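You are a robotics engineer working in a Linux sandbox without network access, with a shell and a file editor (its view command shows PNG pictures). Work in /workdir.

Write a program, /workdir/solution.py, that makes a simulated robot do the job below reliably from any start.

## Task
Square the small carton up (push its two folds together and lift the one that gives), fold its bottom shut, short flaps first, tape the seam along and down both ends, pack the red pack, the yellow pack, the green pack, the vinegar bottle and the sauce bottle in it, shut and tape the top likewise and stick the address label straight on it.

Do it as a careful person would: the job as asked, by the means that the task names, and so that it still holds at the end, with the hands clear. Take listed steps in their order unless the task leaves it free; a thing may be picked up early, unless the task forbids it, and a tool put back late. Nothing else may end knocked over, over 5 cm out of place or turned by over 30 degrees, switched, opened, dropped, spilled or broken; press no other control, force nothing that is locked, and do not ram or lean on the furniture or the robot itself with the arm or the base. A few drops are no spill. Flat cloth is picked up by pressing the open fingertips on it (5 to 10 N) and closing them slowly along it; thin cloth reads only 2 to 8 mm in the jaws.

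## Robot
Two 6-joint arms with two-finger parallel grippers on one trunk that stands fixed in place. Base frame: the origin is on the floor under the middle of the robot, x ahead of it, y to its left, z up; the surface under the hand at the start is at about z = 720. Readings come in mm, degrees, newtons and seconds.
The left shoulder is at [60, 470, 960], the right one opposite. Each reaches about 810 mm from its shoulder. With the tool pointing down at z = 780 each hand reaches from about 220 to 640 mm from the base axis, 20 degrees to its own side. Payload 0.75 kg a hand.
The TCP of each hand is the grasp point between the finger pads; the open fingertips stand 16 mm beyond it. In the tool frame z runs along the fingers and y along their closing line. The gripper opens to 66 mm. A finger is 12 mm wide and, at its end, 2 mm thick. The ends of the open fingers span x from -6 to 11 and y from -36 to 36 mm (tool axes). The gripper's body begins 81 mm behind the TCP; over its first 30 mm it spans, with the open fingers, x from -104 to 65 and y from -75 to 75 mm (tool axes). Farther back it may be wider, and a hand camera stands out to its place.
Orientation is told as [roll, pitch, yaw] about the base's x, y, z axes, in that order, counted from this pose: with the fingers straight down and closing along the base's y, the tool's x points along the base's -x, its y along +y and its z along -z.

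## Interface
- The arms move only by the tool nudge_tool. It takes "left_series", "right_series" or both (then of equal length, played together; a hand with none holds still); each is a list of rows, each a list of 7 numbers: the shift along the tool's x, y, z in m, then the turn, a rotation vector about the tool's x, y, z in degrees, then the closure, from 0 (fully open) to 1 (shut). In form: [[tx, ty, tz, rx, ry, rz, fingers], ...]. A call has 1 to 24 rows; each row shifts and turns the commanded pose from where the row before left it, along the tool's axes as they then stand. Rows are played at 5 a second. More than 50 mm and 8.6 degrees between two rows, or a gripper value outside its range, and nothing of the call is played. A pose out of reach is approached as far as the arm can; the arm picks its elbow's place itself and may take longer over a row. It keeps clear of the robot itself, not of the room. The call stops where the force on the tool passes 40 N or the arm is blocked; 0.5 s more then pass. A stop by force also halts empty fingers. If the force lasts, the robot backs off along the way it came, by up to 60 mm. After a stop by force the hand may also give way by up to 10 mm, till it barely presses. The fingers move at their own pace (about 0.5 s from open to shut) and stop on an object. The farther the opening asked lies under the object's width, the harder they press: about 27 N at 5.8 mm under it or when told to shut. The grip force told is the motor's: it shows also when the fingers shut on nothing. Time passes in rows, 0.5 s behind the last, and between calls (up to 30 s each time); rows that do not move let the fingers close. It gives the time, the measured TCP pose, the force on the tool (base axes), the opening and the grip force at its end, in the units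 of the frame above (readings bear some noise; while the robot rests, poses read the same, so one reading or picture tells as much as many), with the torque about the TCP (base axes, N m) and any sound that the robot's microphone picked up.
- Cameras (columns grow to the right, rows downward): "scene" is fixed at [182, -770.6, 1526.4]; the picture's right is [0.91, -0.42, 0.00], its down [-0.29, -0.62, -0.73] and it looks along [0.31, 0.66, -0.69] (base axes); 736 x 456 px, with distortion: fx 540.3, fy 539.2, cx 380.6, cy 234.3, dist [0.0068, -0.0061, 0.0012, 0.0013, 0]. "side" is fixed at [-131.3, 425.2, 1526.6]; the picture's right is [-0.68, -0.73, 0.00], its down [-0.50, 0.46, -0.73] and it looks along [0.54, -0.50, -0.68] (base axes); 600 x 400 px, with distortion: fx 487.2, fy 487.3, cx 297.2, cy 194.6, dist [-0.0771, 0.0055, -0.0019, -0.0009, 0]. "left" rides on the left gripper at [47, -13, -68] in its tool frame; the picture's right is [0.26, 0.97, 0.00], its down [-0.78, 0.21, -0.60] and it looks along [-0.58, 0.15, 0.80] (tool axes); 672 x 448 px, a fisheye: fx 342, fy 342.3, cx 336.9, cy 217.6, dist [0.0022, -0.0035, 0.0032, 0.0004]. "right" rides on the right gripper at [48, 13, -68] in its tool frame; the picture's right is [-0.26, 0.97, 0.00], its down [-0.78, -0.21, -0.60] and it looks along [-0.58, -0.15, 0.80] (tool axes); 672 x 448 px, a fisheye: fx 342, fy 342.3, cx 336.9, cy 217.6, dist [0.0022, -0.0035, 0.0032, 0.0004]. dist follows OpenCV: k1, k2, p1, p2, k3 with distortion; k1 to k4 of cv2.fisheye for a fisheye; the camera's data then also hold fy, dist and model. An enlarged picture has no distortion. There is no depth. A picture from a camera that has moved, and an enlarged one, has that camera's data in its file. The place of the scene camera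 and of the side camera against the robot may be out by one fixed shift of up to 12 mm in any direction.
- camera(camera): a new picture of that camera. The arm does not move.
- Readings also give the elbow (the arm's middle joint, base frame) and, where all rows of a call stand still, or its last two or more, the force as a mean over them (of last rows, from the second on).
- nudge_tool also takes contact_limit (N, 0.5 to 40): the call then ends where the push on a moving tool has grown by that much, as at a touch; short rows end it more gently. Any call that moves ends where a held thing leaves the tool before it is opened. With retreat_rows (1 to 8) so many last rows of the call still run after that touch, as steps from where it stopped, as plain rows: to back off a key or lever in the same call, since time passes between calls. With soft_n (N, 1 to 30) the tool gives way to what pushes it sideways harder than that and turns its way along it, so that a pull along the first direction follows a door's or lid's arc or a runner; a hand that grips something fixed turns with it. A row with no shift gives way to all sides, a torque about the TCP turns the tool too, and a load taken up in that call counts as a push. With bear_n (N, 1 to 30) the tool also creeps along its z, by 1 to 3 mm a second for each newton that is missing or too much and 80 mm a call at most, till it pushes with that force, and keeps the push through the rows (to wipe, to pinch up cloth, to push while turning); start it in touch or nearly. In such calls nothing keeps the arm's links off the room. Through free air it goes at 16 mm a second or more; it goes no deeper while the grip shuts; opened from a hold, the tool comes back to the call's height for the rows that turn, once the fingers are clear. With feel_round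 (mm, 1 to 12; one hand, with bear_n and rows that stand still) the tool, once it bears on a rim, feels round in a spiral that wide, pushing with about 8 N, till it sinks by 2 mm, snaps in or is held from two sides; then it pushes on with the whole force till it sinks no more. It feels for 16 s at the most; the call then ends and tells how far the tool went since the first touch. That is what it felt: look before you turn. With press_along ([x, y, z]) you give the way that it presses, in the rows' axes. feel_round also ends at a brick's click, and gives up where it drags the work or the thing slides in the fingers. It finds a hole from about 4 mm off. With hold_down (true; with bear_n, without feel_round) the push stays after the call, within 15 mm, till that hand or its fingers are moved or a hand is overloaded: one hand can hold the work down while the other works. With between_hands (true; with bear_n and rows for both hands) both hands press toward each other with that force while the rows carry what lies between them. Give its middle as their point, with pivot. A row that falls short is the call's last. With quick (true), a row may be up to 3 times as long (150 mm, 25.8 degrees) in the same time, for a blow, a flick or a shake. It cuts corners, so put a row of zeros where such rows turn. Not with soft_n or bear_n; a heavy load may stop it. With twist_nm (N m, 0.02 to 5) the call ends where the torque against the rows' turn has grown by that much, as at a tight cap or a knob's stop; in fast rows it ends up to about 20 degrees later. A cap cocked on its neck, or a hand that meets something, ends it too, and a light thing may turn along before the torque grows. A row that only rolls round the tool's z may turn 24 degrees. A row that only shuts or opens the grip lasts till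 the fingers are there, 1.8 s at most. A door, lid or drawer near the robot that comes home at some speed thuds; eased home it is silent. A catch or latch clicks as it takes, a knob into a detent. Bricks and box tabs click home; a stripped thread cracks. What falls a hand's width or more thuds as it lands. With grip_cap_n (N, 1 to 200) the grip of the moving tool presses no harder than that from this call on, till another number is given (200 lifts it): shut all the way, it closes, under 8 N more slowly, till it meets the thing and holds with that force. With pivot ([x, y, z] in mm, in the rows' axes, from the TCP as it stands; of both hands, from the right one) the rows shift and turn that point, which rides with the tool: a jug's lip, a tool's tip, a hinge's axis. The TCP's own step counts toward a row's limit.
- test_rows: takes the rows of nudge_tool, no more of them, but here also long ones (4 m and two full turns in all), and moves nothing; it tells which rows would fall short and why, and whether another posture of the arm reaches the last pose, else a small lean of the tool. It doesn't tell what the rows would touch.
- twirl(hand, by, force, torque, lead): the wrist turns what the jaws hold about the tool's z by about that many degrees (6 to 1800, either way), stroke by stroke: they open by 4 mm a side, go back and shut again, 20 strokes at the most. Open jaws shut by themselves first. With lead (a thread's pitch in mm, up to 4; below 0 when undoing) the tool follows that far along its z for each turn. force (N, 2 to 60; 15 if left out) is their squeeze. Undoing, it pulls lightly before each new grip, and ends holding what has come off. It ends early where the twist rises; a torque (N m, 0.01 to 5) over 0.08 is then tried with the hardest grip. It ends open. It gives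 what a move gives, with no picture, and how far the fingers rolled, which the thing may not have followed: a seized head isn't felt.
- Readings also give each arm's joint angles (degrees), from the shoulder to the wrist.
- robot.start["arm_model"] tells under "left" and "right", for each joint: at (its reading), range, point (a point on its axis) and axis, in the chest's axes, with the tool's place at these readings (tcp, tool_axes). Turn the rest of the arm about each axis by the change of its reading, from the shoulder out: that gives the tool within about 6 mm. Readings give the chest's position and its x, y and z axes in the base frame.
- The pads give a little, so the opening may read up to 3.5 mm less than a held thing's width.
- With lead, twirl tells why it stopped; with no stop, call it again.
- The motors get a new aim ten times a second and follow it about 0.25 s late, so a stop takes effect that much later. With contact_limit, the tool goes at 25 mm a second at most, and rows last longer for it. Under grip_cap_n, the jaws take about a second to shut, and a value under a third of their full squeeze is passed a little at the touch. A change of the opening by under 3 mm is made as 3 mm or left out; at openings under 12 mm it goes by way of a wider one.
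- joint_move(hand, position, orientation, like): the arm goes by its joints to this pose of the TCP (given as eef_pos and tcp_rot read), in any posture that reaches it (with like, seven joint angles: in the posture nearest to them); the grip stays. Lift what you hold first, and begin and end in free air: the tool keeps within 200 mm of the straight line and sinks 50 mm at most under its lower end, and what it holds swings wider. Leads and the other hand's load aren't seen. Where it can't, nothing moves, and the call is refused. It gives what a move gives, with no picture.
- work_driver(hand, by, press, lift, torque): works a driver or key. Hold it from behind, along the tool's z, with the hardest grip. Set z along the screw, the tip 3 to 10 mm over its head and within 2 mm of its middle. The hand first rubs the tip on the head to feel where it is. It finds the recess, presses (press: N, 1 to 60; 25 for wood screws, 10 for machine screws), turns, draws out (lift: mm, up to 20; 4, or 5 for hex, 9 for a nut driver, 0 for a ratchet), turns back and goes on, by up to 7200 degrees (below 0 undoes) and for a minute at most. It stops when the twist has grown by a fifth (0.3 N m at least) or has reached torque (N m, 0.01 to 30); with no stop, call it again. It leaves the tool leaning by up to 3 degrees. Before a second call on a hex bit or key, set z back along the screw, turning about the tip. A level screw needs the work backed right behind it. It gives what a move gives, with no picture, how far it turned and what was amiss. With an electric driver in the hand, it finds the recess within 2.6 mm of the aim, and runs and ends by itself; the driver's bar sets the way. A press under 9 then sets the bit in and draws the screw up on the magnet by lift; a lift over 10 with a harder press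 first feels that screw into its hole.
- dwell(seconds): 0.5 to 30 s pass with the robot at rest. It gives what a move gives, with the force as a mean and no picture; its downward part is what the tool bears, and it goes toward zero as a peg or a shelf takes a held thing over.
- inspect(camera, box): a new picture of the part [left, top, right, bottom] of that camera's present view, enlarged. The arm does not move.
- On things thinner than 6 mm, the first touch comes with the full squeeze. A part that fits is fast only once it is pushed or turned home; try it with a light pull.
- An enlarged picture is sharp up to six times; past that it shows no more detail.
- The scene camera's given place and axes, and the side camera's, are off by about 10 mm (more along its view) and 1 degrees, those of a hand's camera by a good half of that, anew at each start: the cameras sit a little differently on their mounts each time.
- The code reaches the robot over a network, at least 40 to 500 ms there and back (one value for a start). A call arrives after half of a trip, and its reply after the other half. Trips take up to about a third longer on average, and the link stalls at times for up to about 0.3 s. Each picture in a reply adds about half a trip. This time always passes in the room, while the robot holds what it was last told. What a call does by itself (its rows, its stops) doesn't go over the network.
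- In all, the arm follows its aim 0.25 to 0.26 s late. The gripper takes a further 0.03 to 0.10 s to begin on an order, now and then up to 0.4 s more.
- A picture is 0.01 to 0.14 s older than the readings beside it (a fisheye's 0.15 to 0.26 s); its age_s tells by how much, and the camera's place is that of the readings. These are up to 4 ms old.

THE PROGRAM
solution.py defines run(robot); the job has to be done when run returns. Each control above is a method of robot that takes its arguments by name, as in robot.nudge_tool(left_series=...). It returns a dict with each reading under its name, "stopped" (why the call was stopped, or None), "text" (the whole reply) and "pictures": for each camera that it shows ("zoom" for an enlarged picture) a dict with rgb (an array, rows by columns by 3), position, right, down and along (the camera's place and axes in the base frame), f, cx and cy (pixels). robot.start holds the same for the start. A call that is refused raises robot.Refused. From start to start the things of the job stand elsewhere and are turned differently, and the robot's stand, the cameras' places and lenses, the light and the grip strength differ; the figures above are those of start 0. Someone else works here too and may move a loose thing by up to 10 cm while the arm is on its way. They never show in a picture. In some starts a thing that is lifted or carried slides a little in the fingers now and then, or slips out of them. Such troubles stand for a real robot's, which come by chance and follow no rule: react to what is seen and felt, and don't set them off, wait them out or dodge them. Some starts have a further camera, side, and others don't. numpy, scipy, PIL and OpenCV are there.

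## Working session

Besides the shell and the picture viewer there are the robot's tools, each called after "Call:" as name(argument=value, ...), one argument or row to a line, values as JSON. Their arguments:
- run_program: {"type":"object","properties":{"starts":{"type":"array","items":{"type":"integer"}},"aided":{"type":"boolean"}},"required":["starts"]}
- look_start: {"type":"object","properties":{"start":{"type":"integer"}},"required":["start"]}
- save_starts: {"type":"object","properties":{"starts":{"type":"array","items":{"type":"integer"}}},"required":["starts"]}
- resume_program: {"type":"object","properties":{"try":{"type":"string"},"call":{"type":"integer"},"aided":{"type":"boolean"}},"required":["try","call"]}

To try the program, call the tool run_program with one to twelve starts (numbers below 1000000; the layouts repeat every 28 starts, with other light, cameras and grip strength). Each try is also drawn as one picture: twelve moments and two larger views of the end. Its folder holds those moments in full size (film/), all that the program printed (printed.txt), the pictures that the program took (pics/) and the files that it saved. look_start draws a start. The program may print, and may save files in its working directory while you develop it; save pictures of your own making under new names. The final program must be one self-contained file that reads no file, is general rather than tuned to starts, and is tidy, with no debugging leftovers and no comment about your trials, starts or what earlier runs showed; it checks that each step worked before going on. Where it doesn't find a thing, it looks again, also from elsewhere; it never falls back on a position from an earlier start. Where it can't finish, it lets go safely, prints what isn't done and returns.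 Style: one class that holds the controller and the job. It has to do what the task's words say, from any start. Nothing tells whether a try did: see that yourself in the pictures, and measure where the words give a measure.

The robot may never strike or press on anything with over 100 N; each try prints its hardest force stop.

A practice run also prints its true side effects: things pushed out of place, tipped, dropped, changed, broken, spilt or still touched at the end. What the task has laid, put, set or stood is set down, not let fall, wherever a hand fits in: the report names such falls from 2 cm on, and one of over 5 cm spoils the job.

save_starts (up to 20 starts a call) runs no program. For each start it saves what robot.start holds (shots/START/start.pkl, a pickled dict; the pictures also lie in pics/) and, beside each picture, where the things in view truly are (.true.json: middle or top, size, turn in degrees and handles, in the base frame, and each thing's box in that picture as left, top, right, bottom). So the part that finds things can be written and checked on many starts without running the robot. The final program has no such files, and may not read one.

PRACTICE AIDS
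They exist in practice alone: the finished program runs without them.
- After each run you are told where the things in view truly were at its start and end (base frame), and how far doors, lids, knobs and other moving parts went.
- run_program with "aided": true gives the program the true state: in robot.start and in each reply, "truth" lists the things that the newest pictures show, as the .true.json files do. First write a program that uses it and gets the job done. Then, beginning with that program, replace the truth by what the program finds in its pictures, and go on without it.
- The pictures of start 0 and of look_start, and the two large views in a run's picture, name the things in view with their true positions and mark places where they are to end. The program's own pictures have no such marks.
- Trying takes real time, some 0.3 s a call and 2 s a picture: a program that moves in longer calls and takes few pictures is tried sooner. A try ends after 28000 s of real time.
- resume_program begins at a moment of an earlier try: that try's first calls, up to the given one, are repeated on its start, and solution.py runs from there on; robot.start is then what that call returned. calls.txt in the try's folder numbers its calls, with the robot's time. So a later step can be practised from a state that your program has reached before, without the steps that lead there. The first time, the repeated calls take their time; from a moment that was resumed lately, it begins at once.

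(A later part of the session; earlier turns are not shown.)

```bash
cd /workdir; cat src/m_carry.py src/m_flaps.py src/m_tape.py
```

```text
    # ------------------------------------------------------------------ carrying the box between the hands

    def upper_end(self):
        """Which end of the standing box is up: 0 for its top, 1 for its bottom."""
        return int(self.things['box'][2, 2] < 0)

    def note_flaps(self, short, long):
        """Notes the angles at which the upper flaps now stand, and the room that the box then takes."""
        self.flaps[self.upper_end()] = short, short, long, long
        top, bottom = np.interp(self.flaps[:, 2:].min(1), [20, 50, 85], [144, 122, 70])
        self.shapes['box'] = ((226, 156, top + bottom), (0, 0, (top - bottom) / 2))

    def box_points(self, spacing):
        size, middle = np.array(self.shapes['box'])
        return block_points(*np.column_stack([middle - size / 2, middle + size / 2]), spacing)

    def box_way(self, box, goal, turn, n):
        """Level frames and box poses on the way to (x, y, yaw), rolled about u by `turn`, just clear of the table."""
        k = np.r_[0, np.linspace(0, 1, n), 1]
        start = np.r_[box[:2, 3], yaw_of(box)]
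        track = start + np.outer(k, np.array(goal) - start)
        frames = pose(track * [1, 1, 0], rot(Z, track[:, 2]))
        turns = rot(X, turn * k) @ rot(Z, -start[2]) @ box[:3, :3]
        depth = -(self.box_points(999) @ np.swapaxes(turns, 1, 2))[..., 2].min(1)
        frames[:, 2, 3] = TABLE + depth + np.r_[0, [16] * n, 0]
        return frames, frames @ pose(R=turns), k

    @staticmethod
    def end_touch(hand, grip, turn, k):
        """Tool poses in the box's level frame for a hand that presses on an end wall while the box rolls."""
        lean, first, last = grip[:3]
        inward, rise = SIDE[hand] * X, 30 * (Z + (turn != 0) * rot(X, -turn) @ Z) + (hand == 'right') * 3 * Z
        R = rot(X, first + (last - first) * k) @ axes(sin(lean) * inward - cos(lean) * Z, x=-inward)
        return touching(rot(X, turn * k) @ rise - 113.5 * inward, R, END_TIP)

    def plan_carry(self, box, goal, turn, least=0):
        """The room that there is for a carry and, if that is more than `least`, the best grips.

        The left hand rolls the box on two fingertips, set aslant so that they also keep it square; the
        right one is a pivot. Both lean far out, where their rubber pads touch the card. A grip is the
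        lean, the slant at the beginning and at the end, and the wrist's bend.
        """
        frames, boxes, k = self.box_way(box, goal, turn, 7)
        room = distance(place(boxes, self.box_points(30)), self.obstacles('box', 'table'))[1:].min() + 5
        room = min(room, self.inland(frames[-1, :3, 3]) - 65)
        slants = itertools.product((0, -30, 25), repeat=2) if turn else [(a, a) for a in (0, 20, -20, 35)]
        choices = {'left': [(lean, slant - turn / 2, slant + turn / 2) for lean in (65, 58)
                            for slant in (-15, 0, -30, 15, -45)],
                   'right': [(lean, *slant) for slant in slants for lean in (58, 64, 54)]}
        grips, own, blocks = {}, block(np.eye(4), *self.shapes['box']), self.obstacles('box')
        self.dbg={'box':round(room)}
        for hand in HANDS:
            if room <= least:
                break
            tools = frames @ np.array([self.end_touch(hand, grip, turn, k) for grip in choices[hand]])
            points = hand_points(0 if turn and hand == 'right' else OPENING, 30)
            clear = pose(-20 * SIDE[hand] * frames[[0, -1], :3, 0] + 40 * Z) @ tools[:, [0, -1]]
            paths = np.concatenate([clear[:, :1], tools, clear[:, 1:]], axis=1)
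            scores = np.minimum([ease(hand, paths, points, blocks, bend) for bend in (1, -1)],
                                distance(place((inv(boxes) @ tools)[:, 1::3], points), [own]).min(1) + 20).T
            self.dbg[hand]=round(scores.max())
            best = np.minimum(scores, 22).argmax()
            grips[hand], room = (*choices[hand][best // 2], 1 - 2 * int(best % 2)), min(room, scores.max())
        return room, grips

    def carry(self, goal, turn):
        """Takes the box between the hands, rolls it and sets it down at (x, y, yaw)."""
        room, grips = self.plan_carry(self.things['box'], goal, turn)
        print('carry', goal, turn, round(room), grips)
        if room <= 0:
            raise Trouble('there is no room to turn the carton')
        openings = {'left': OPENING, 'right': 0 if turn else OPENING}
        self.travel({h: inverse(h, self.frame('box') @ pose((-20 * SIDE[h], 0, 40))
                                @ self.end_touch(h, grips[h], turn, np.zeros(())), grips[h][3]) for h in HANDS}, openings)
        self.confirm('box', *HANDS)
        frames, boxes, k = self.box_way(self.things['box'], goal, turn, 25 if turn else 13)
        tools = {h: frames @ self.end_touch(h, grips[h], turn, k) for h in HANDS}

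        def at(i, out=0.0, up=0.0):
            return {h: pose(up * Z - out * SIDE[h] * frames[i, :3, 0]) @ tools[h][i] for h in HANDS}

        def squeeze(i, force):
            return {h: (SIDE[h] * force * frames[i, :3, 0], END_TIP) for h in HANDS}

        self.move(at(0, 20), free=True)
        self.settle(at(0, 8))
        self.move(at(0), rows=3, push=squeeze(0, 2))
        self.move(at(0), rows=4, push=squeeze(0, 14))
        self.note('squeezed')
        self.rolls = sorted({0, turn})
        self.move(at(1, up=4), rows=4)
        self.note('lifted')
        for i in range(2, len(k) - 1, 6):
            self.follow({h: pose(4 * Z) @ tools[h][i:i + 6] for h in HANDS}, push=squeeze(i + 5, 14))
            self.note(i, frame=frames[i + 5])
        self.move(at(-1, up=-2), rows=6)
        self.note('down', frame=frames[-1])
        self.move(at(-1), rows=4, push=squeeze(-1, 0))
        self.move(at(-1, 20), step=7)
        self.move(at(-1, 20, 40), free=True)
        self.things['box'], self.rolls = boxes[-1], sorted({0, -turn})
        self.look_for('box', *HANDS)
        self.rolls = [0]
        if gap(self.things['box'], boxes[-1])[1] > 45:
            raise Trouble('the carton slipped')

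    def plan_rolls(self, turn, goal):
        """The room for bringing the box to (x, y, yaw), rolled by `turn`, and the carries: one, or two with a stop."""
        box = self.things['box']
        best = (self.plan_carry(box, goal, turn)[0] + 4 if abs(turn) < 180 else 0, [(goal, turn)])
        stops = itertools.product((30, 60, 0, 90, -30), (0, 40, -40), (-80, -65, -50))
        pairs = ((-90, -90), (90, 90)) if abs(turn) == 180 else {(turn, 0), (0, turn)}
        for turns, (dx, dy, yaw) in itertools.product(pairs, stops):
            if best[0] > 14:
                break
            stop = np.r_[(box[:2, 3] + goal[:2]) / 2 + (dx, dy), yaw]
            room = self.plan_carry(box, stop, turns[0], best[0])[0]
            if room > best[0]:
                room = min(room, self.plan_carry(self.box_way(box, stop, turns[0], 2)[1][-1], goal, turns[1], best[0])[0])
            if room > best[0]:
                best = (room, [(stop, turns[0]), (goal, turns[1])])
        return best

    def station_room(self, frames):
        """How well the hands, the gun and the box itself fit in if the box is worked on in these level frames."""
        frames, blocks, gunless = frames[:, None], self.obstacles('box'), self.obstacles('box', 'gun')
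        feet = place(frames[:, 0], block_points((-113, 113), (-78, 78), (0, 0), 26))
        feet[..., 2] = TABLE + 12
        guns, hand = self.gun_on_box(sum(TAPE_WAY.values(), [])), hand_points(OPENING, 18)
        stowing = [pose((u, w, z), rot(Y, tilt) @ rot(Z, -90)) @ self.top_grip(name, lean, offset)
                   for name, (u, w, tilt, lean, offset) in STOWAGE.items() for z in (-64, 158)]
        ways = [(h, stroke) for h in HANDS for stroke in self.flap_strokes(h)]
        ways += [('left', [pose(50 * Z) @ T, T]) for T in (self.hold_touch(90), self.side_hold())]
        ways += [('right', guns @ self.gun_grip(52))]
        ways += [('right', stowing[k:k + 2]) for k in range(0, 10, 2) if frames[0, 0, 2, 3] < TABLE + 100]
        rooms = [ease(h, frames @ np.array(way), hand, gunless if len(way) > 9 else blocks)
                 for h, way in ways]
        return np.min(rooms + [distance(feet, self.obstacles('box', 'table')) + 4, self.inland(frames[:, 0, :3, 3]) - 72,
                               distance(place(frames @ guns, GUN_POINTS), gunless[:1] + gunless[2:]).min(1) + 14], axis=0)

    def stations(self, height):
        """Places (x, y, yaw) to work on a box whose middle is at a height, best first, and the room at each.

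        The upright box stands more to the right, which leaves room beside it for handing the goods over.
        """
        places = np.array(list(itertools.product(range(325, 431, 15), range(-175, -54, 15), (-45, -41, -36))), float)
        rooms = self.station_room(pose(places * [1, 1, 0] + height * Z, rot(Z, places[:, 2])))
        order = np.argsort(-rooms + (height < TABLE + 100) * np.maximum(places[:, 1] + 135, 0) / 5)
        return places[order], rooms[order]

    def shift_box(self, turn, places, rooms):
        """Carries the box to the first of the places that it can well be brought to, or else to the best."""
        best, tried = (0, None), []
        for goal, room in zip(places, rooms):
            if room > best[0] + 2 and best[0] < 6 and all(length(goal[:2] - other) > 25 for other in tried):
                tried.append(goal[:2])
                way_room, carries = self.plan_rolls(turn, goal)
                best = max(best, (min(room, way_room), carries), key=lambda way: way[0])
        if not best[1]:
            raise Trouble('there is no room to work on the carton')
        print('station',best[1][-1][0],round(best[0]))
        for goal, turn in best[1]:
            self.carry(goal, turn)

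    def bring_to_station(self):
        """Shifts the standing box if it stands where the hands do not fit in."""
        for _ in range(2):
            here = self.station_room(self.frame('box')[None])[0]
            places, rooms = self.stations(self.things['box'][2, 3]) if here < 4 else (None, [0])
            print('room',round(here),round(rooms[0]))
            if here > rooms[0] - 6:
                return
            self.shift_box(0, places, rooms)

    def stand_box(self, up):
        """Stands the box at a work place with its top up (1) or down (-1)."""
        top = (inv(self.frame('box')) @ self.things['box'])[:3, 2]
        turn = 90 * round(wrap(90 * up - atan(top[2], top[1])) / 90)
        size, middle = self.shapes['box']
        if turn:
            self.shift_box(turn, *self.stations(TABLE + size[2] / 2 - up * middle[2]))
    # ------------------------------------------------------------------ folding the flaps

    @staticmethod
    def flap_touch(hinge, inward, R, tip, angle, radius):
        """Tool pose that puts a fingertip on a flap folded by an angle, that fingertip, and the way it pushes."""
        radial, normal = sin(angle) * inward + cos(angle) * Z, cos(angle) * inward - sin(angle) * Z
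        return touching(hinge + radius * radial - 2 * normal, R, tip), tip, normal

    def short_touch(self, hand, angle):
        s = SIDE[hand]
        R = axes(-Z + s * X * tan(25) - s * Y * tan(8), y=-X)
        return self.flap_touch(np.array([-110 * s, 0, 64]), s * X, R, (3, 18 * s, 16), angle, 56 - angle / 45)

    def long_touch(self, hand, angle, opening=36):
        s = SIDE[hand]
        R = axes(-Z - s * Y * tan(22) + s * X * tan(32), y=s * Y)
        return self.flap_touch(np.array([-18 * s, 75 * s, 68]), -s * Y, R, (3, opening / 2, 16), angle, 59 - angle / 13)

    @staticmethod
    def straddle(hand, roll):
        """A hand across a long flap's end: one finger lies on the short flap, the other rolls over the long one."""
        across = sin(roll) * np.array([-sin(29), 0, cos(29)]) - cos(roll) * Y
        T = touching((75, -42, 63), axes((-cos(29), 0, -sin(29)), y=across), (3, -34, 16))
        return pose(R=rot(Z, 180 * (hand == 'left'))) @ T

    def flap_strokes(self, hand):
        """The poses that a hand goes through in folding the flaps, stroke by stroke."""
        return [[pose(50 * Z) @ self.short_touch(hand, -12)[0], *(self.short_touch(hand, a)[0] for a in (-12, 45, 98))],
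                [pose(90 * Z) @ self.straddle(hand, 35), *(self.straddle(hand, roll) for roll in (35, 65, 95)),
                 self.straddle(hand, 62) @ pose(-80 * Z)],
                [pose(55 * Z) @ self.long_touch(hand, 8)[0], *(self.long_touch(hand, a)[0] for a in (8, 45, 90))]]

    def fold_short_flaps(self, box):
        """Both hands crease a short flap each."""
        self.settle({h: box @ self.short_touch(h, -12)[0] for h in HANDS}, tolerance=2)
        for angle in (-4, 4, 12, 20, 28, 36, 44, 52, 60, 75, 90, 97):
            touches = {h: self.short_touch(h, angle) for h in HANDS}
            force = np.interp(angle, [0, 15, 90], [0, 6, 4])
            self.move({h: box @ t[0] for h, t in touches.items()}, rows=3,
                      push={h: (force * box[:3, :3] @ t[2], t[1]) for h, t in touches.items()})
        self.note('short', frame=box)
        self.move({h: box @ self.short_touch(h, 45)[0] for h in HANDS}, step=10, push=dict.fromkeys(HANDS, NO_PUSH))
        self.move({h: box @ pose(52 * Z) @ self.short_touch(h, -12)[0] for h in HANDS},
                  opening=dict.fromkeys(HANDS, OPENING), free=True)

    def start_long_flaps(self, box):
        """The hands hold the short flaps down from the ends and roll the long ones half over them."""
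        self.come_down({h: pose(32 * Z) @ box @ self.straddle(h, 35) for h in HANDS}, 60, OPENING)
        self.move({h: box @ self.straddle(h, 35) for h in HANDS}, rows=7, push=dict.fromkeys(HANDS, (-13 * Z, TIP)))
        for roll in (50, 62, 72, 82, 89, 95):
            inward = np.interp(roll, [50, 85], [0, 3.5]) * box[:3, 1]
            self.move({h: box @ self.straddle(h, roll) for h in HANDS}, rows=4,
                      push={h: (-SIDE[h] * inward - 14 * Z, TIP) for h in HANDS})
            if roll>70: self.note(('roll',roll), frame=box)

    def leave_straddle(self, box, hand, roll):
        self.move({hand: box @ self.straddle(hand, roll)}, rows=5, push={hand: (-6 * Z, TIP)})
        self.move({hand: pose(4 * Z) @ box @ self.straddle(hand, roll)}, rows=3, push={hand: NO_PUSH})
        self.move({hand: self.wanted(hand) @ pose(-80 * Z)}, step=10)
        self.shift({hand: 50 * Z}, free=True)

    def fold_long_flap(self, box, hand):
        """Folds a long flap flat and stays on it. The pad bears down along the flap, so that the box stays."""
        self.come_down({hand: box @ self.long_touch(hand, 8)[0]}, 55, 36)
        angle, extra = 14.0, 0.0
        for _ in range(20):
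            angle = min(angle + 9, 90)
            T, tip, normal = self.long_touch(hand, angle)
            normal = box[:3, :3] @ normal
            force = np.interp(angle, [22, 48], [0, 8]) + extra
            down = min(0.6, tan(90 - angle)) * np.cross(SIDE[hand] * box[:3, 0], normal)
            self.move({hand: box @ T}, rows=3, push={hand: (force * (normal + down), tip)})
            at = place(inv(box) @ self.tool(hand), tip)
            reached = atan(75 - SIDE[hand] * at[1], at[2] - 68) + 2
            extra = np.clip(extra + 0.7 * self.shortfall(hand, normal) @ normal, -4, 7)
            self.note(('long', round(angle), round(reached), round(extra)), [hand], frame=box)
            if reached > 82:
                break
            angle = min(angle, reached + 2)
        else:
            raise Trouble('a long flap does not fold')
        self.follow({hand: [box @ self.long_touch(hand, 90, width)[0] for width in (30, 24, 18, 12, 12)]},
                    opening={hand: [30, 24, 18, 12, 12]}, push={hand: (-17 * Z, TIP)})

    def fold_flaps(self):
        """Folds the upper flaps, short ones first, and creases them.

        A long flap jams on short ones that have sprung back, so these are held down till it lies over them.
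        One hand always holds the box down while the other folds.
        """
        self.bring_to_station()
        box = self.hover('box', {h: pose(50 * Z) @ self.short_touch(h, -12)[0] for h in HANDS}, 36)
        self.fold_short_flaps(box)
        self.start_long_flaps(box)
        for hand in HANDS:
            self.leave_straddle(box, hand, 62)
            self.note('out', frame=box)
            self.fold_long_flap(box, hand)
            self.note('flat', frame=box)
        for angle, force in ((75, 5), (60, 1), (42, 0)):
            touches = {h: self.long_touch(h, angle, 12) for h in HANDS}
            self.move({h: box @ t[0] for h, t in touches.items()}, rows=4,
                      push={h: (-force * Z, t[1]) for h, t in touches.items()})
            self.note(angle, frame=box)
        self.move({h: self.wanted(h) @ pose(-60 * Z) for h in HANDS}, free=True)
        self.note_flaps(87, 52)
        self.look_for('box', *HANDS)
        if self.flaps[self.upper_end()].min() < 35:
            raise Trouble('a flap has sprung back')

    @staticmethod
    def hold_touch(angle, u=-30):
        """The left hand with a fingertip on each long flap."""
        return touching((u, 0, 70 + 54 * cos(angle)), axes(-Z + X * tan(42), x=-X), (9, 0, 16))

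    def shut_flaps(self):
        """The left hand presses both long flaps shut and stays on them. Returns the box's level frame."""
        box = self.hover('box', {'left': pose(52 * Z) @ self.hold_touch(42)}, OPENING)
        self.settle({'left': pose(12 * Z) @ box @ self.hold_touch(42)}, tolerance=2)
        for angle, force in ((50, 2), (58, 7), (66, 11), (75, 14), (85, 17), (90, 20)):
            self.move({'left': box @ self.hold_touch(angle)}, rows=3, push={'left': (-force * Z, TIP)},
                      opening={'left': min(OPENING, 150 - 108 * sin(angle))})
        self.note_flaps(90, 90)
        return box
    # ------------------------------------------------------------------ taping

    @staticmethod
    def gun_grip(lean):
        """Tool pose in the gun's frame. The gun's weight turns it in the jaws till its tail rests on the hand."""
        return pose((-42, -17, 25), axes((sin(lean), 0, -cos(lean)), y=-Y))

    @staticmethod
    def gun_on_box(way):
        """Poses of the gun in the box's level frame along rows of the roller's way."""
        way = np.asarray(way, float)
        return touching(np.outer(way[:, 0], X) + np.outer(way[:, 1], Z), rot(Y, way[:, 2]) @ rot(X, 90), ROLLER)

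    @staticmethod
    def side_hold():
        """The left hand on the far flap, clear of the gun."""
        inward = rot(Z, -58) @ X
        return touching((-15, 58, 70), axes(inward * tan(53) - Z, x=inward), END_TIP)

    def take_gun(self):
        """Picks the gun up with the right hand."""
        gun = self.hover('gun', {'right': pose(70 * Z) @ self.gun_grip(48)}, OPENING)
        self.settle({'right': gun @ self.gun_grip(48)})
        self.seize('right', 'gun', self.gun_grip(52), GUN_POINTS, (16, 28))
        self.load['right'] = (3.7, place(inv(self.gun_grip(52)), (30, -5, 29)))
        self.shift({'right': 40 * Z}, step=6)
        self.shift({'right': 60 * Z}, step=15)

    def roll_tape(self, box, way, until=None):
        """Runs the roller along a part of its way, or till a sound comes, and returns what was heard.

        The left hand takes half of the thrust. Where the roller sinks in farther than planned, the way
        is shifted, so that the push stays the same.
        """
        grip, self.heard = self.taken['right'][2], ''
        roller = pose(place(inv(grip), ROLLER))
        for stop in way:
            force, gun = box[:3, :3] @ [stop[3], 0, stop[4]], box @ self.gun_on_box([stop])[0]
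            inward = force / max(length(force), 5)
            self.sunk *= force.any()
            target = pose(self.sunk * inward + GUN_GIVE * (force @ gun[:3, 1]) * gun[:3, 1]) @ gun @ grip @ roller
            start = self.wanted('right') @ roller
            rows = max(3, int(gap(start, target)[0] / (7 if force.any() else 16)))
            self.follow({'right': between(start, target, rows) @ inv(roller), 'left': [self.wanted('left')] * rows},
                        push={'right': (force, roller[:3, 3]), 'left': (-20 * Z - force * [0.5, 0.5, 0], TIP)})
            if length(force) > 5:
                self.sunk = np.clip(self.sunk + 0.7 * (self.tool('right') @ roller - target)[:3, 3] @ inward, -12, 12)
            self.gunnote((np.array(stop), round(self.sunk)), box, grip)
            if until and until in self.heard:
                break
        return self.heard

    def sight_gun(self):
        """The left hand's camera, which looks along the seam, shows how the gun has shifted in the jaws."""
        name, home, grip = self.taken['right']
        T, _, support = self.fit(name, self.photos('left'), self.tool('right') @ inv(grip), 0, (6, 1, 8, 1, 5, 0.5))
        print('   grip %.2f'%support,place(grip@inv(self.tool('right'))@T,ROLLER)-ROLLER,rotvec((grip@inv(self.tool('right'))@T)[:3,:3]))
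        if support > 0.08:
            self.taken['right'] = (name, home, inv(T) @ self.tool('right'))

    def start_tape(self, box):
        """Presses the roller on the right end, under the seam, till the tape sticks there."""
        self.travel({'right': box @ self.gun_on_box(TAPE_WAY['show'])[0] @ self.taken['right'][2]})
        for _ in range(3):
            self.roll_tape(box, TAPE_WAY['show'][1:])
            self.sight_gun()
            if 'rip' in self.roll_tape(box, TAPE_WAY['stick'], until='rip'):
                return
            self.roll_tape(box, TAPE_WAY['stick'][:1])
        self.note_flaps(87, 52)
        raise Trouble('the tape does not stick')

    def tape_seam(self):
        """Holds the long flaps shut and tapes up one end, along the seam and down the other end.

        The tape rips off its roll as long as it sticks, and snaps when the gun is tipped onto its blade.
        """
        self.bring_to_station()
        self.take_gun()
        box = self.shut_flaps()
        self.start_tape(box)
        first_end = self.roll_tape(box, TAPE_WAY['up'])
        seam = self.roll_tape(box, TAPE_WAY['along'])
        self.shift({'left': 8 * Z}, rows=4, push={'left': NO_PUSH})
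        self.shift({'left': 30 * Z}, opening={'left': 16})
        self.travel({'left': pose(35 * Z) @ box @ self.side_hold()})
        self.move({'left': box @ self.side_hold()}, rows=5)
        self.move({'left': box @ self.side_hold()}, rows=3, push={'left': (-20 * Z, TIP)})
        seam += self.roll_tape(box, TAPE_WAY['on'])
        second_end = self.roll_tape(box, TAPE_WAY['down'])
        self.roll_tape(box, TAPE_WAY['cut'], until='snap')
        self.roll_tape(box, TAPE_WAY['off'])
        self.shift({'left': 8 * Z}, rows=4, push={'left': NO_PUSH})
        self.shift({'left': 50 * Z})
        self.rest('left')
        for T in self.gun_on_box(TAPE_WAY['back']):
            self.move({'right': box @ T @ self.taken['right'][2]}, free=True)
        self.put_back('right')
        unbroken = all('rip' in heard and 'snap' not in heard for heard in (first_end, seam, second_end))
        if not (self.is_taped() and unbroken):
            self.note_flaps(87, 52)
            raise Trouble('the tape does not lie along the seam and down both ends')

    def is_taped(self):
        """Looks at the box from both ends, for tape on the seam and on the upper 35 mm of each end."""
        yaw = yaw_of(self.things['box'])
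        views = self.look(self.things['box'][:3, 3] + 30 * Z, 340, {'left': yaw + 180, 'right': yaw}, 42)
        if len(views) < 2 or not self.find_box(views, (40, 40)):
            views += self.look_for('box', *HANDS)
        box, shares = self.frame('box'), []
        for way, normal in ((((-100, 0, 70), (100, 0, 70)), Z), (((-112, 0, 62), (-112, 0, 33)), -X),
                            (((112, 0, 62), (112, 0, 33)), X)):
            points = place(box, along([way], 4)[0])
            facing = [view for view in views if unit(view['pose'][:3, 3] - points[0]) @ box[:3, :3] @ normal > 0.15]
            match = np.fmax.reduce(likeness(seen_at(facing, points), 'tape')) if facing else np.zeros(0)
            shares.append((np.sum(match > 0.15) + 0.1) / (np.sum(match >= 0) + 0.1))
            self.tapenote(facing, box, way)
        print('taped',np.array(shares))
        return min(shares) > 0.7
```

```bash
cd /workdir; cat src/m_pack.py src/m_label.py src/d_shapes.py
```

```text
    # ------------------------------------------------------------------ packing

    def top_grip(self, name, lean, offset=0, side=1):
        """Tool pose in a thing's frame, with the fingertips on a pack's header or a bottle's cap."""
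        height = self.shapes[name][0][2] + (1 if name in PACKS else 3)
        return pose((-offset, 0, height), axes(-Z - X * tan(lean), x=side * X))

    def grip_room(self, hand, name, places, grip, spare=0):
        """How well a hand fits in on a thing at these places, for each way round that it can be taken."""
        turns = pose(R=rot(Z, np.arange(0, 360, 180 if name in PACKS else 30)))
        tools = np.asarray(places)[..., None, :, :] @ turns @ grip
        farther = spare * unit(tools[..., :3, 3] - [60, 470 * SIDE[hand], 800])
        paths = np.stack([tools, pose(55 * Z + farther) @ tools], axis=-3)
        return ease(hand, paths, hand_points(36, 8), self.obstacles(name)), turns

    def plan_relay(self, name, hand, taking):
        """How well a hand can bring a thing to where the right one can take it with a grip; its own grip; that place."""
        grips = [(self.grip_room(hand, name, self.things[name], grip, 8)[0].max(), lean, grip)
                 for lean in (0, 15, 30, 45) for side in (1, -1) for grip in [self.top_grip(name, lean, 0, side)]]
        grips, best = [grip for grip in grips if grip[0] > 0], (-np.inf,)
        if not grips:
            return best
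        spots = np.array([level(x, y, TABLE, yaw) for x in range(230, 560, 20)
                          for y in (range(-80, 190, 20) if hand == 'left' else range(-400, 130, 25))
                          for yaw in (range(0, 180, 30) if name in PACKS else (0,))])
        size = np.array(self.shapes[name][0]) / 2
        feet = place(spots, block_points((-size[0], size[0]), (-size[1], size[1]), (8, 9), 18))
        free = np.minimum(distance(feet, self.obstacles(name, 'table')) - 8, self.inland(feet).min(1) - 12)
        spots, free = spots[free > 0], free[free > 0]
        free = np.minimum(free, self.grip_room('right', name, spots, taking, 14)[0].max(1))
        spots, free = spots[free > 0], free[free > 0]
        for here, lean, grip in grips if len(spots) else ():
            there, turns = self.grip_room(hand, name, spots, grip, 8)
            score = np.minimum(np.minimum(there, free[:, None]), min(here, 24) - 0.1)
            score = score * (1 - lean / 200) + 0.02 * (np.minimum(there, 40) + free[:, None])
            spot, turn = np.unravel_index(score.argmax(), score.shape)
            if score.max() > best[0]:
                best = (score.max(), grip, spots[spot] @ turns[turn])
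        return best

    def bring_in_reach(self, name, taking):
        """Sets a thing where the right hand can take it with a grip. From afar, that takes a turn by each hand."""
        for _ in range(3):
            if self.grip_room('right', name, self.things[name], taking)[0].max() > 4:
                return
            best = (0,)
            for hand, then, cost in (('left', taking, 0), ('right', taking, 0), ('left', self.top_grip(name, 45), 0.7)):
                if best[0] < 10:
                    score, *way = self.plan_relay(name, hand, then)
                    best = max(best, (score * (1 - cost), hand, *way), key=lambda relay: relay[0])
            if not best[0]:
                break
            _, hand, grip, spot = best
            print(name, 'relay', hand, round(_), spot[:2, 3], round(yaw_of(spot)))
            self.pick(hand, name, grip)
            self.put(hand, spot, 40)
            if hand == 'left':
                self.rest(hand)
        raise Trouble(f'there is no room to hand the {name} over')

    def pick(self, hand, name, grip):
        """Takes a thing from above and lifts it."""
        room, turns = self.grip_room(hand, name, self.things[name], grip)
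        self.things[name] = self.things[name] @ turns[room.argmax()]
        thing = self.hover(name, {hand: pose(47 * Z) @ grip}, 36)
        self.settle({hand: pose(22 * Z) @ thing @ grip}, tolerance=2)
        self.settle({hand: thing @ grip})
        size, middle = np.array(self.shapes[name])
        self.seize(hand, name, grip, block_points(*np.column_stack([middle - size / 2, middle + size / 2]), 24),
                   (1.5, 9) if name in PACKS else (16, 24))
        self.shift({hand: 24 * Z}, step=6)
        self.shift({hand: 20 * Z}, step=10)

    def pack(self, name):
        """Stands a thing in the box with the right hand."""
        u, w, tilt, lean, offset = STOWAGE[name]
        taking = self.top_grip(name, lean, offset)
        self.bring_in_reach(name, taking)
        self.pick('right', name, taking)
        self.look_at_box('left')
        self.put('right', self.frame('box') @ pose((u, w, -64 + abs(tilt) / 3), rot(Y, tilt) @ rot(Z, -90)), 222)
        self.packed_check(name)
        del self.things[name]
        self.rest('right')

    def look_at_box(self, hand):
        views = self.look(self.things['box'][:3, 3] + 40 * Z, 340, {hand: 92 * SIDE[hand]}, 55)
        if not self.adopt('box', *self.fit('box', views, self.things['box'], 5)):
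            self.look_for('box', hand)
        self.rest(hand)
    # ------------------------------------------------------------------ the label

    @staticmethod
    def label_pinch(pitch, slant, side):
        """Tool pose, in the label's frame, that pinches its free end and bends it up by the pitch."""
        return pose((0, -19, 0), rot(X, -pitch)) @ touching((0, -23, 0), rot(Z, slant) @ axes(Y, x=side * X), TIP)

    def plan_label(self):
        """The tool's ways for peeling the label off and for rolling it onto the box, and its place there."""
        box, blocks, best = self.frame('box'), self.obstacles('label'), (-np.inf,)
        label, points = self.things['label'], hand_points(32, 18)
        peel = pose([(0, 0, -9), (0, 0, 0), (0, -6, 16), (0, -18, 42), (0, -30, 70), (0, -36, 100)])
        roll = pose([(0, 76 - 76 * cos(a), 76 * sin(a) + 1.5 + 30 * (a > 50)) for a in (51, 50, 40, 30, 20, 10, 0)])
        for slant, side in itertools.product((0, -20, 20, -40, 40, -60, 60), (1, -1)):
            takes = [(label @ peel @ self.label_pinch(pitch, slant, side), bend, abs(pitch - 30) / 6)
                     for pitch in (25, 35, 45, 55, 65) for bend in (1, -1)]
            takes = [(np.concatenate([[way[0] @ pose(-35 * Z)], way]), *rest) for way, *rest in takes]
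            places = [box @ pose((0, w, 70), rot(Z, yaw)) for w in (33, -33) for yaw in (90, -90)]
            lays = [(np.concatenate([way, [way[-1] @ pose(-35 * Z)]]), bend, abs(pitch - 32) / 3, at)
                    for at in places for pitch in (34, 42) for bend in (1, -1)
                    for way in [at @ roll @ self.label_pinch(pitch, slant, side)]]
            chosen = [max(((min(ease('right', way, points, blocks, bend), most) - most - cost, way, bend, *rest)
                           for way, bend, cost, *rest in options), key=lambda option: option[0])
                      for options, most in ((takes, 18), (lays, 8))]
            score = chosen[0][0] + chosen[1][0] - abs(slant) / 10
            if score > best[0]:
                best = (score, chosen[0][1:], chosen[1][1:]); self.dbg=(slant,side,round(chosen[0][0]),round(chosen[1][0]))
        if best[0] < -32:
            raise Trouble('the label is out of reach')
        return best[1:]

    def stick_label(self):
        """Peels the label off, rolls it onto the box, and presses it down."""
        self.look_for('label', 'right')
        (take, bend), (lay, lay_bend, at) = self.plan_label()
        L=self.things['label']
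        self.travel({'right': inverse('right', take[0], bend)}, opening={'right': 32})
        self.settle({'right': take[0]})
        self.confirm('label', 'right')
        take = self.things['label'] @ inv(L) @ take
        self.settle({'right': take[1]})
        self.move({'right': take[2]}, rows=3, opening={'right': [20, 8, 0]})
        self.move({'right': take[2]}, rows=3)
        self.lab('shut',L)
        for T in take[3:]:
            self.move({'right': T}, step=6)
        self.lab('off',L)
        del self.things['label']
        self.held['right'] = block_points((-60, 60), (-25, 25), (20, 115), 40)
        self.travel({'right': inverse('right', lay[0], lay_bend)})
        self.held['right'] = np.zeros((0, 3))
        self.settle({'right': lay[0]})
        self.settle({'right': lay[1]})
        self.see('hover',at)
        for T in lay[2:-1]:
            self.move({'right': T}, rows=3)
            self.see('lay',at)
        box = self.frame('box')
        u, w, _ = place(inv(box) @ at, (0, 12, 0))
        hold = box @ pose(w * Y) @ self.hold_touch(90, u)
        self.come_down({'left': pose(8 * Z) @ hold}, 30, 40)
        self.move({'left': hold}, rows=4, push={'left': (-8 * Z, TIP)})
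        self.see('held',at)
        self.drive({'right': [self.goal['right']] * 3}, opening={'right': 12})
        self.see('open',at)
        self.move({'right': lay[-1]}, step=5)
        self.see('out',at)
        self.draw_back('right')
        self.shift({'left': 30 * Z}, step=8, push={'left': NO_PUSH})
        self.rest('left')
        self.see('free',at)
        dabs = [box @ touching((u, w, 70), axes(-Z + Y * tan(10), x=-X), TIP) for u in (0, -19, -38, -50, 19, 38, 50)]
        self.come_down({'right': pose(25 * Z) @ dabs[0]}, 30, 50)
        for T in dabs:
            self.move({'right': pose(25 * Z) @ T}, free=True)
            self.move({'right': T}, rows=4)
            self.move({'right': T}, rows=3, push={'right': (-10 * Z, TIP)})
            self.move({'right': pose(25 * Z) @ T}, rows=3, push={'right': NO_PUSH})
            self.lab('dab',at)
        self.see('done',at)


def block_points(x, y, z, spacing):
    grids = [np.linspace(a, b, max(2, round((b - a) / spacing) + 1)) for a, b in (x, y, z)]
    points = np.array(list(itertools.product(*grids)))
    return points[np.any((points == points.min(0)) | (points == points.max(0)), axis=1)]


GRIPPER_BODY = np.concatenate([block_points((-22, 22), (-77, 77), (-102, -75), 24),
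                               block_points((-104, -58), (-23, 23), (-140, -97), 24),
                               block_points((42, 65), (-26, 26), (-98, -66), 26),
                               block_points((-33, 33), (-33, 33), (-225, -110), 33)])
GUN_POINTS = np.concatenate([block_points((-153, -22), (-29, -5), (14, 44), 30),
                             block_points((110, 153), (-62, -15), (0, 58), 30),
                             [(40 + 55 * cos(a), 7.5 + 55 * sin(a), z) for a in range(0, 360, 30) for z in (0, 56)]])


def finger_points(opening, first=0):
    """Points on the fingers' edges (tool frame), from `first` mm behind their ends."""
    back = np.array([d for d in (0, 8, 18, 30, 45, 60, 75, 90) if d >= first], float)
    wide, thick = np.minimum(0.21 * back, 15), np.minimum(1.5 + 0.43 * back, 32)
    return np.concatenate([np.column_stack([x, side * (opening / 2 + y + 0 * back), 16 - back])
                           for x in (-3 - wide, 9 + wide) for y in (0, thick) for side in (1, -1)])


def hand_points(opening, first=0):
    return np.concatenate([finger_points(opening, first), GRIPPER_BODY])


def block(T, size, middle=(0, 0, 0)):
    """An obstacle: a block of the given size about a point of a frame."""
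    return inv(T @ pose(middle)), np.array(size, float) / 2


def outside(points, T, half):
    d = np.abs(points @ T[:3, :3].T + T[:3, 3]) - half
    return length(np.maximum(d, 0)) + np.minimum(d.max(-1), 0)


def distance(points, blocks, most=60.0):
    """Least distance of points (..., n, 3) from the blocks, if under `most`; below zero inside."""
    least, middle = np.full(points.shape[:-2], most), points.mean(-2)
    radius = length(points - middle[..., None, :]).max(-1)
    for each in blocks:
        close = outside(middle, *each) - radius < least
        least[close] = np.minimum(least[close], outside(points[close], *each).min(-1))
    return least


def joint_room(q):
    """Degrees left to the nearest joint limit, stretched elbow or straight wrist, for each path (..., n, 6)."""
    room = np.minimum(q - [*LOW[:2], 16, *LOW[3:]], HIGH - q).min(axis=(-1, -2))
    room = np.minimum(room, np.abs(q[..., 4]).min(-1) - 8)
    if q.shape[-2] > 1:
        room = np.minimum(room, 100 - np.abs(np.diff(q, axis=-2)).max(axis=(-1, -2)))
    return np.nan_to_num(room, nan=-99)


TABLE_TOP = block(pose((600, 0, TABLE - 50)), (1000, 2000, 100))
ROBOT_STAND = block(pose((0, 0, 635)), (350, 1200, 400))
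HAND_BALLS = np.array([[0, 0, -190, 40], [0, 0, -140, 38], [0, 0, -90, 30], [0, 52, -88, 30], [0, -52, -88, 30],
                       [-80, 0, -118, 36], [52, 0, -82, 28], [0, 36, -45, 26], [0, -36, -45, 26], [3, 0, 0, 22]])


def arm_balls(hand, q):
    """Middles and radii of balls that cover an arm."""
    points, _, T = chain(hand, q)
    k = np.linspace(0, 1, 6)[:-1, None]
    links = [points[..., [i], :] * (1 - k) + points[..., [i + 1], :] * k for i in (1, 2)]
    return np.concatenate(links + [place(T, HAND_BALLS[:, :3])], axis=-2), np.r_[[50] * 6, [42] * 4, HAND_BALLS[:, 3]]


def apart(left, right):
    """Distance between the arms at given joint angles."""
    (a, radii), (b, _) = arm_balls('left', np.nan_to_num(left)), arm_balls('right', np.nan_to_num(right))
    return (length(a[..., :, None, :] - b[..., None, :, :]) - radii - radii[:, None]).min(axis=(-1, -2))


def ease(hand, poses, points, blocks, bend=1):
    """How well paths of tool poses (..., n, 4, 4) fit: the lesser of clearance and twice the joints' room."""
    poses = np.asarray(poses)
    score = np.array(2.0 * joint_room(inverse(hand, poses, bend)))
    good = score > 0
    score[good] = np.minimum(score[good], distance(place(poses[good], points), blocks).min(-1))
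    return score


def touching(point, R, tip):
    """Tool pose with orientation R that puts `tip` (tool frame) at a point."""
    return pose(np.asarray(point, float) - np.einsum('...ij,...j->...i', R, np.asarray(tip, float)), R)


def spaced(poses, n=3):
    """Poses with n - 1 more between each two."""
    return np.concatenate([poses[:1]] + [between(a, b, n) for a, b in zip(poses, poses[1:])])
```

```bash
cd /workdir; sed -n '/^== 4/,/^Trouble/p' runs/102_start2/log.txt | cut -c1-170 | head -70
```

```text
== 4 taping the bottom call 207 t 322 cpu 33
room -198 21
station [385. -85. -41.] 21
carry [385. -85. -41.] 0 40 {'left': (65, -15.0, -15.0, -1), 'right': (54, 0, 0, 1)}
   leap left 210 [ 71.   -0.  122.2  64.7 -15.8 -37.5] [ 0.   0.2 -0.1 -1.3  0.1  1.1]
   saw box [214, 215] 0.17 at [369 -76 865] -44 moved [0.8 0.4 1. ] 0.6 err [-3.4  7.9  1.2] 0.1 sh 8 [ 0 -2 -3  1 87 87 65 53] | bbf:52 fbf:48 lbf:87 lw:89 rbf:88 rw:89
      222 squeezed l e[-0.1 -0.  -1.6] F[-15  -1  -2] r e[ 0.3 -0.6  0.7] F[17 -7  2] | bbf:51 fbf:47 lbf:87 lw:90 rbf:87 rw:90 c[315, -133, 864] -43 90
      223 lifted l e[-1.5 -1.3 -1.3] F[-11   2   5] r e[-1.3 -2.2 -0.3] F[11 -1  2] | bbf:49 fbf:47 lbf:87 lw:90 rbf:87 rw:90 c[315, -131, 884] -43 90
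      224 2 l e[-2.9  0.7 -1.4] F[-17   2   0] r e[-3.2  2.3  3.8] F[ 9 -6  0] | bbf:49 fbf:47 lbf:87 lw:90 rbf:87 rw:90 c[325, -137, 884] -41 90
      225 8 l e[-3.8 -0.3 -0.5] F[-18   2   1] r e[-4.   1.   4.9] F[ 8 -6  0] | bbf:49 fbf:47 lbf:87 lw:90 rbf:87 rw:90 c[333, -143, 886] -40 90
      226 down l e[-2.3 -0.7  3.2] F[-12   0   3] r e[-2.1 -0.4  4. ] F[12  0  3] | bbf:49 fbf:47 lbf:87 lw:90 rbf:87 rw:90 c[333, -144, 865] -40 90
   leap left 232 [ 58.2  -1.9 112.6  50.8  14.2 -22.9] [-0.   0.1  0.3  0.6 -0.3 -0.3]
   saw box [237, 238] 0.20 at [378 -77 866] -41 moved [-7.1  8.   2.2] -0.3 err [-6.7 11.7  2.2] -1.3 sh 8 [ 0 -1 -3  2 87 87 65 51] | bbf:49 fbf:47 lbf:87 lw:90 rbf:87 r
room 10 0
   saw gun [242] 0.22 at [ 527 -543  719] 12 moved [ 2.2  1.3 -0.1] -0.7 err [-7.5 -3.9 -1.1] -0.8
      247 ('gripped', 'gun', 21.8) r e[ 0.5  1.5 -0.4] F[3 0 1] | bbf:49 fbf:47 lbf:87 lw:90 rbf:87 c[335, -145, 864] -40 90
   saw box [256] 0.32 at [370 -74 867] -41 moved [-7.7  2.5  0.8] 0.0 err [-14.3  14.2   3. ] -1.3 sh 8 [ 0 -1 -3  2 87 87 61 46] | bbf:49 fbf:47 lbf:87 lw:90 rbf:87 rw:9
      268 [152 100  82   0   0] 0 roller [153.1  -1.4  99. ] F [ 2  7 -1] w 21.8 | 335, -146, 864] -40 90
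   grip 0.24 [-3.7 -0.3 13. ] [ 0.1 -3.7 -0. ]
      271 [150  12  82   0   0] 0 roller [151.4  -0.8   8.1] F [ 2  6 -2] w 21.8 | 335, -146, 864] -40 90
      272 [134  12  82   0   0] 0 roller [144.9  -1.    9.9] F [ 3  6 -3] w 21.8 | 335, -146, 864] -40 90
      273 [124  12  82  -6   0] -6 roller [122.9   0.3  10.6] F [ 8  6 -2] w 23.4 | 335, -146, 864] -40 90 heard: rip
      274 [124  56  82  -8   0] -9 roller [121.8  -1.7  51.9] F [ 8  2 -9] w 23.4 | 334, -146, 864] -40 90 heard: rip
      275 [124  72  82  -3   0] -9 roller [117.7   2.5  76.6] F [ 1 -3 -3] w 23.0 | 334, -146, 864] -40 90
      276 [122  88  82   0   0] 0 roller [122.9  -1.1  90.2] F [-1 -4 -7] w 21.8 | 334, -146, 864] -40 90
      277 [104  89  82   0   0] 0 roller [105.9  -1.2  87.1] F [ 1  6 -2] w 21.8 | 334, -146, 864] -40 90
      278 [103  83  82   0  -6] -1 roller [106.3  -1.2  84.2] F [2 4 3] w 21.8 | 334, -146, 864] -40 90 heard: rip
      279 [100  83  82   0  -9] -1 roller [104.9  -3.1  83.9] F [1 1 2] w 21.8 | 334, -146, 864] -40 90
      280 [70 83 81  0 -9] -1 roller [75.  -1.  83.9] F [1 5 5] w 21.8 | 334, -146, 864] -40 90 heard: rip
      281 [40 83 78  0 -9] -1 roller [43.7 -1.  83.7] F [0 2 5] w 21.8 | 334, -146, 864] -40 90 heard: rip
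      288 [38 83 78  0 -9] -1 roller [42.2 -1.2 83.8] F [0 2 4] w 21.8 | 334, -146, 864] -40 90
      289 [ 5 83 67  0 -9] -2 roller [ 3.5 -0.3 83. ] F [ 3 -4  2] w 21.8 | 334, -146, 864] -40 90 heard: rip
      290 [-30  83  56   0  -8] -2 roller [-34.8   1.   81.6] F [ 2 -3  2] w 21.8 | 334, -146, 864] -40 90 heard: rip
      291 [-62  83  47   0  -8] -3 roller [-67.   -0.4  79.9] F [ 4 -4  1] w 21.8 | 334, -146, 864] -40 90 heard: rip
      292 [-98  83  37   0  -8] 7 roller [-118.5   -3.5   63.2] F [ 4 -4 -6] w 21.8 | 334, -146, 864] -40 90 heard: rip
      293 [-116   83   32    0   -1] 7 roller [-118.4   -1.4   78.7] F [ 7 -6 -5] w 21.8 | 334, -146, 864] -40 90
      294 [-131   70   30    0    0] 0 roller [-130.3   -0.6   71.9] F [ 7 -6 -6] w 21.8 | 334, -146, 864] -40 90
      295 [-128   58   30    1    0] 0 roller [-121.5    0.    58. ] F [-8  7 -5] w 21.8 | 335, -146, 864] -40 90
      296 [-124   55   30    7    0] 7 roller [-110.8   -1.6   62.6] F [-8  3 -6] w 21.8 | 335, -146, 864] -40 90 heard: rip
      297 [-124   52   30    8    0] 11 roller [-107.6   -2.    59.3] F [-10   3  -5] w 22.2 | 335, -146, 864] -40 90
      298 [-124    6   30    8    0] 12 roller [-104.8   -3.5   20.4] F [-6  0 -2] w 22.2 | 335, -146, 864] -40 90 heard: rip
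      299 [-124    8   38    7    0] 12 roller [-98.4  -2.8  16.1] F [-12   5  -4] w 23.0 | 335, -146, 864] -40 90
      300 [-124   10   46    7    0] 12 roller [-97.   -2.5  16.9] F [-10   4  -5] w 23.0 | 335, -146, 864] -40 90 heard: snap
      301 [-142   14   52    0    0] 0 roller [-141.9   -2.2   16. ] F [ 4 -4 -5] w 22.6 | 335, -146, 864] -40 90
      302 [-146   70   54    0    0] 0 roller [-146.5    0.6   70. ] F [ 2 -2 -6] w 22.6 | 335, -146, 864] -40 90
      303 [-136  116   62    0    0] 0 roller [-132.5   -0.5  117.3] F [-1  0 -7] w 22.6 | 335, -146, 864] -40 90
      320 down r e[-0.7 -0.8 -2.2] F[-3  3 -4] | ftf:2 lbf:90 lw:90 rw:90 c[335, -146, 864] -40 90
   saw box [327, 328] 0.26 at [375 -80 871] -41 moved [ 5.3 -5.7  3.9] 0.4 err [-8.7  9.2  6.9] -0.9 sh 8 [-1 -1 -3  2 90 90 90 90] | bbf:90 fbf:90 lbf:90 lw:90 rbf:90 rw
   tail [327] 6666666666666100000
   tail [328] 0000006788?????????
taped [1.  1.  0.4]
   at call 328 in tape_seam
Trouble in taping the bottom: the tape does not lie along the seam and down both ends
```

```bash
cd /workdir; grep -H -E 'taped|  tail|  grip |^station|^room' runs/102_start*/log.txt | sed 's/runs.102_start//; s/.log.txt//' | cut -c1-120
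```

```text
1:station [355. -85. -41.] 19
1:room 25 0
1:room -198 30
1:station [355. -85. -41.] 30
1:room 25 0
1:   grip 0.18 [ 3.4 -0.1  9.6] [ 0.1 -2.4  0. ]
1:   tail [326] 5555665656555651000
1:   tail [327] 0000666666665656566
1:taped [1.  1.  0.7]
1:station [355. -85. -41.] 11
1:room 30 0
1:room 31 0
1:   grip 0.17 [ 2.7 -0.   8.7] [ 0.  -2.9  0. ]
1:   tail [951] 5677777767766665000
1:   tail [952] 0008888888888888861
1:taped [1.  1.  0.9]
11:station [385. -85. -41.] 17
11:room 13 0
11:room -198 21
11:station [385. -85. -41.] 21
11:room 19 0
11:   grip 0.25 [-1.4 -0.3 10.5] [ 0.2 -3.2  0. ]
11:   tail [377] 8766666666666666311
11:   tail [378] 0888888888889988411
11:taped [1. 1. 1.]
11:station [ 400. -145.  -41.] 16
11:room 24 0
11:room 24 0
11:   grip 0.23 [-0.8 -0.2  8. ] [ 0.2 -1.6  0. ]
11:   tail [920] 8766666666566666511
11:   tail [921] 0288889889889989821
11:taped [1. 1. 1.]
16:station [ 415. -100.  -41.] 9
16:room 7 0
16:room 7 0
16:   grip 0.27 [ 4.4 -0.5  0.6] [ 0.1  1.  -0.1]
16:   tail [305] 6666666666666665100
16:   tail [306] 0767777767877777200
16:taped [1. 1. 1.]
16:station [ 430. -145.  -41.] 13
16:room 12 0
16:room 11 0
16:   grip 0.27 [ 5.3 -0.3 -2.7] [ 0.2  1.4 -0. ]
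16:   tail [933] 7666666666666676100
16:   tail [934] 0155666655667676720
16:taped [1. 1. 1.]
17:station [385. -85. -41.] 21
17:room 17 0
17:room 21 0
17:   grip 0.24 [-5.2 -0.3 10.2] [ 0.  -3.  -0.1]
17:   tail [295] 0000000000000000000
17:   tail [296] 067777777777777????
17:taped [0.6 0.  1. ]
17:room 20 0
17:   grip 0.24 [-2.9 -0.2 10. ] [-0.  -3.7 -0. ]
17:   tail [397] 1100000000000000000
17:   tail [398] 0000000000000001000
17:taped [0.9 0.  0. ]
17:room -198 21
2:station [385. -85. -41.] 21
2:room 22 0
2:room -198 21
2:station [385. -85. -41.] 21
2:room 10 0
2:   grip 0.24 [-3.7 -0.3 13. ] [ 0.1 -3.7 -0. ]
2:   tail [327] 6666666666666100000
2:   tail [328] 0000006788?????????
2:taped [1.  1.  0.4]
2:room 23 0
2:room 23 0
21:station [370. -85. -41.] 23
21:room 24 0
21:room 22 0
21:   grip 0.27 [ 3.8 -0.2 -1. ] [ 0.   0.8 -0. ]
21:   tail [295] 8466666666666666510
21:   tail [296] 089888988889899200?
21:taped [1. 1. 1.]
21:station [ 370. -175.  -41.] 11
21:room 26 0
21:room 21 0
21:   grip 0.26 [ 0.5 -0.3  4.5] [ 0.1 -1.  -0. ]
21:   tail [824] 7666666666666662000
21:   tail [825] 0444444444444445510
21:taped [1. 1. 1.]
21:room 22 0
21:   grip 0.26 [-0.7 -0.3  6.1] [ 0.1 -1.5 -0. ]
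21:   tail [921] 5665556556566530000
21:   tail [922] 0068888888888888851
21:taped [1.  1.  0.9]
22:station [370. -85. -41.] 26
22:station [370. -85. -41.] 18
22:station [370. -85. -41.] 18
25:station [340. -85. -41.] 14
25:room 22 0
25:room -198 25
25:station [340. -85. -41.] 19
25:room 26 0
25:   grip 0.29 [-1.6 -0.1 -2.1] [0.1 1.5 0. ]
25:   tail [489] 9677677777677775121
25:   tail [490] 3999999999999983111
25:taped [1. 1. 1.]
25:station [415. -70. -41.] 4
25:room 12 0
25:room 9 0
25:   grip 0.30 [ 0.3  0.  -8.5] [-0.1  2.8 -0. ]
25:room 5 0
25:   grip 0.29 [ 0.7 -0.3 -8.1] [ 0.1  2.8 -0. ]
25:   tail [1164] 9665667565665768222
25:   tail [1165] 0856555555454458211
25:taped [1. 1. 1.]
6:station [370. -85. -41.] 24
6:room 21 0
6:room 18 0
6:   grip 0.24 [ 0.9 -0.1 13.4] [-0.  -3.2 -0. ]
6:   tail [297] 8766666666666666630
6:   tail [298] 0566666656666674111
6:taped [1. 1. 1.]
6:station [ 385. -160.  -41.] 16
8:station [ 340. -160.  -45.] 27
8:room 29 0
8:room 27 0
8:   grip 0.23 [-0.5 -0.3 11.2] [ 0.1 -2.   0. ]
8:   tail [380] 4855665455665767400
8:   tail [381] 0032143433333344300
8:taped [1. 1. 1.]
8:station [ 340. -175.  -45.] 6
9:station [355. -85. -41.] 15
9:room 26 0
9:room 21 0
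9:   grip 0.27 [-1.  -0.2 -3.7] [ 0.1  1.8 -0. ]
9:room 22 0
9:   grip 0.28 [ 1.6 -0.1 -2.6] [ 0.1  1.1 -0. ]
9:room 27 0
9:   grip 0.27 [ 0.6 -0.1 -6.9] [ 0.   2.1 -0. ]
```

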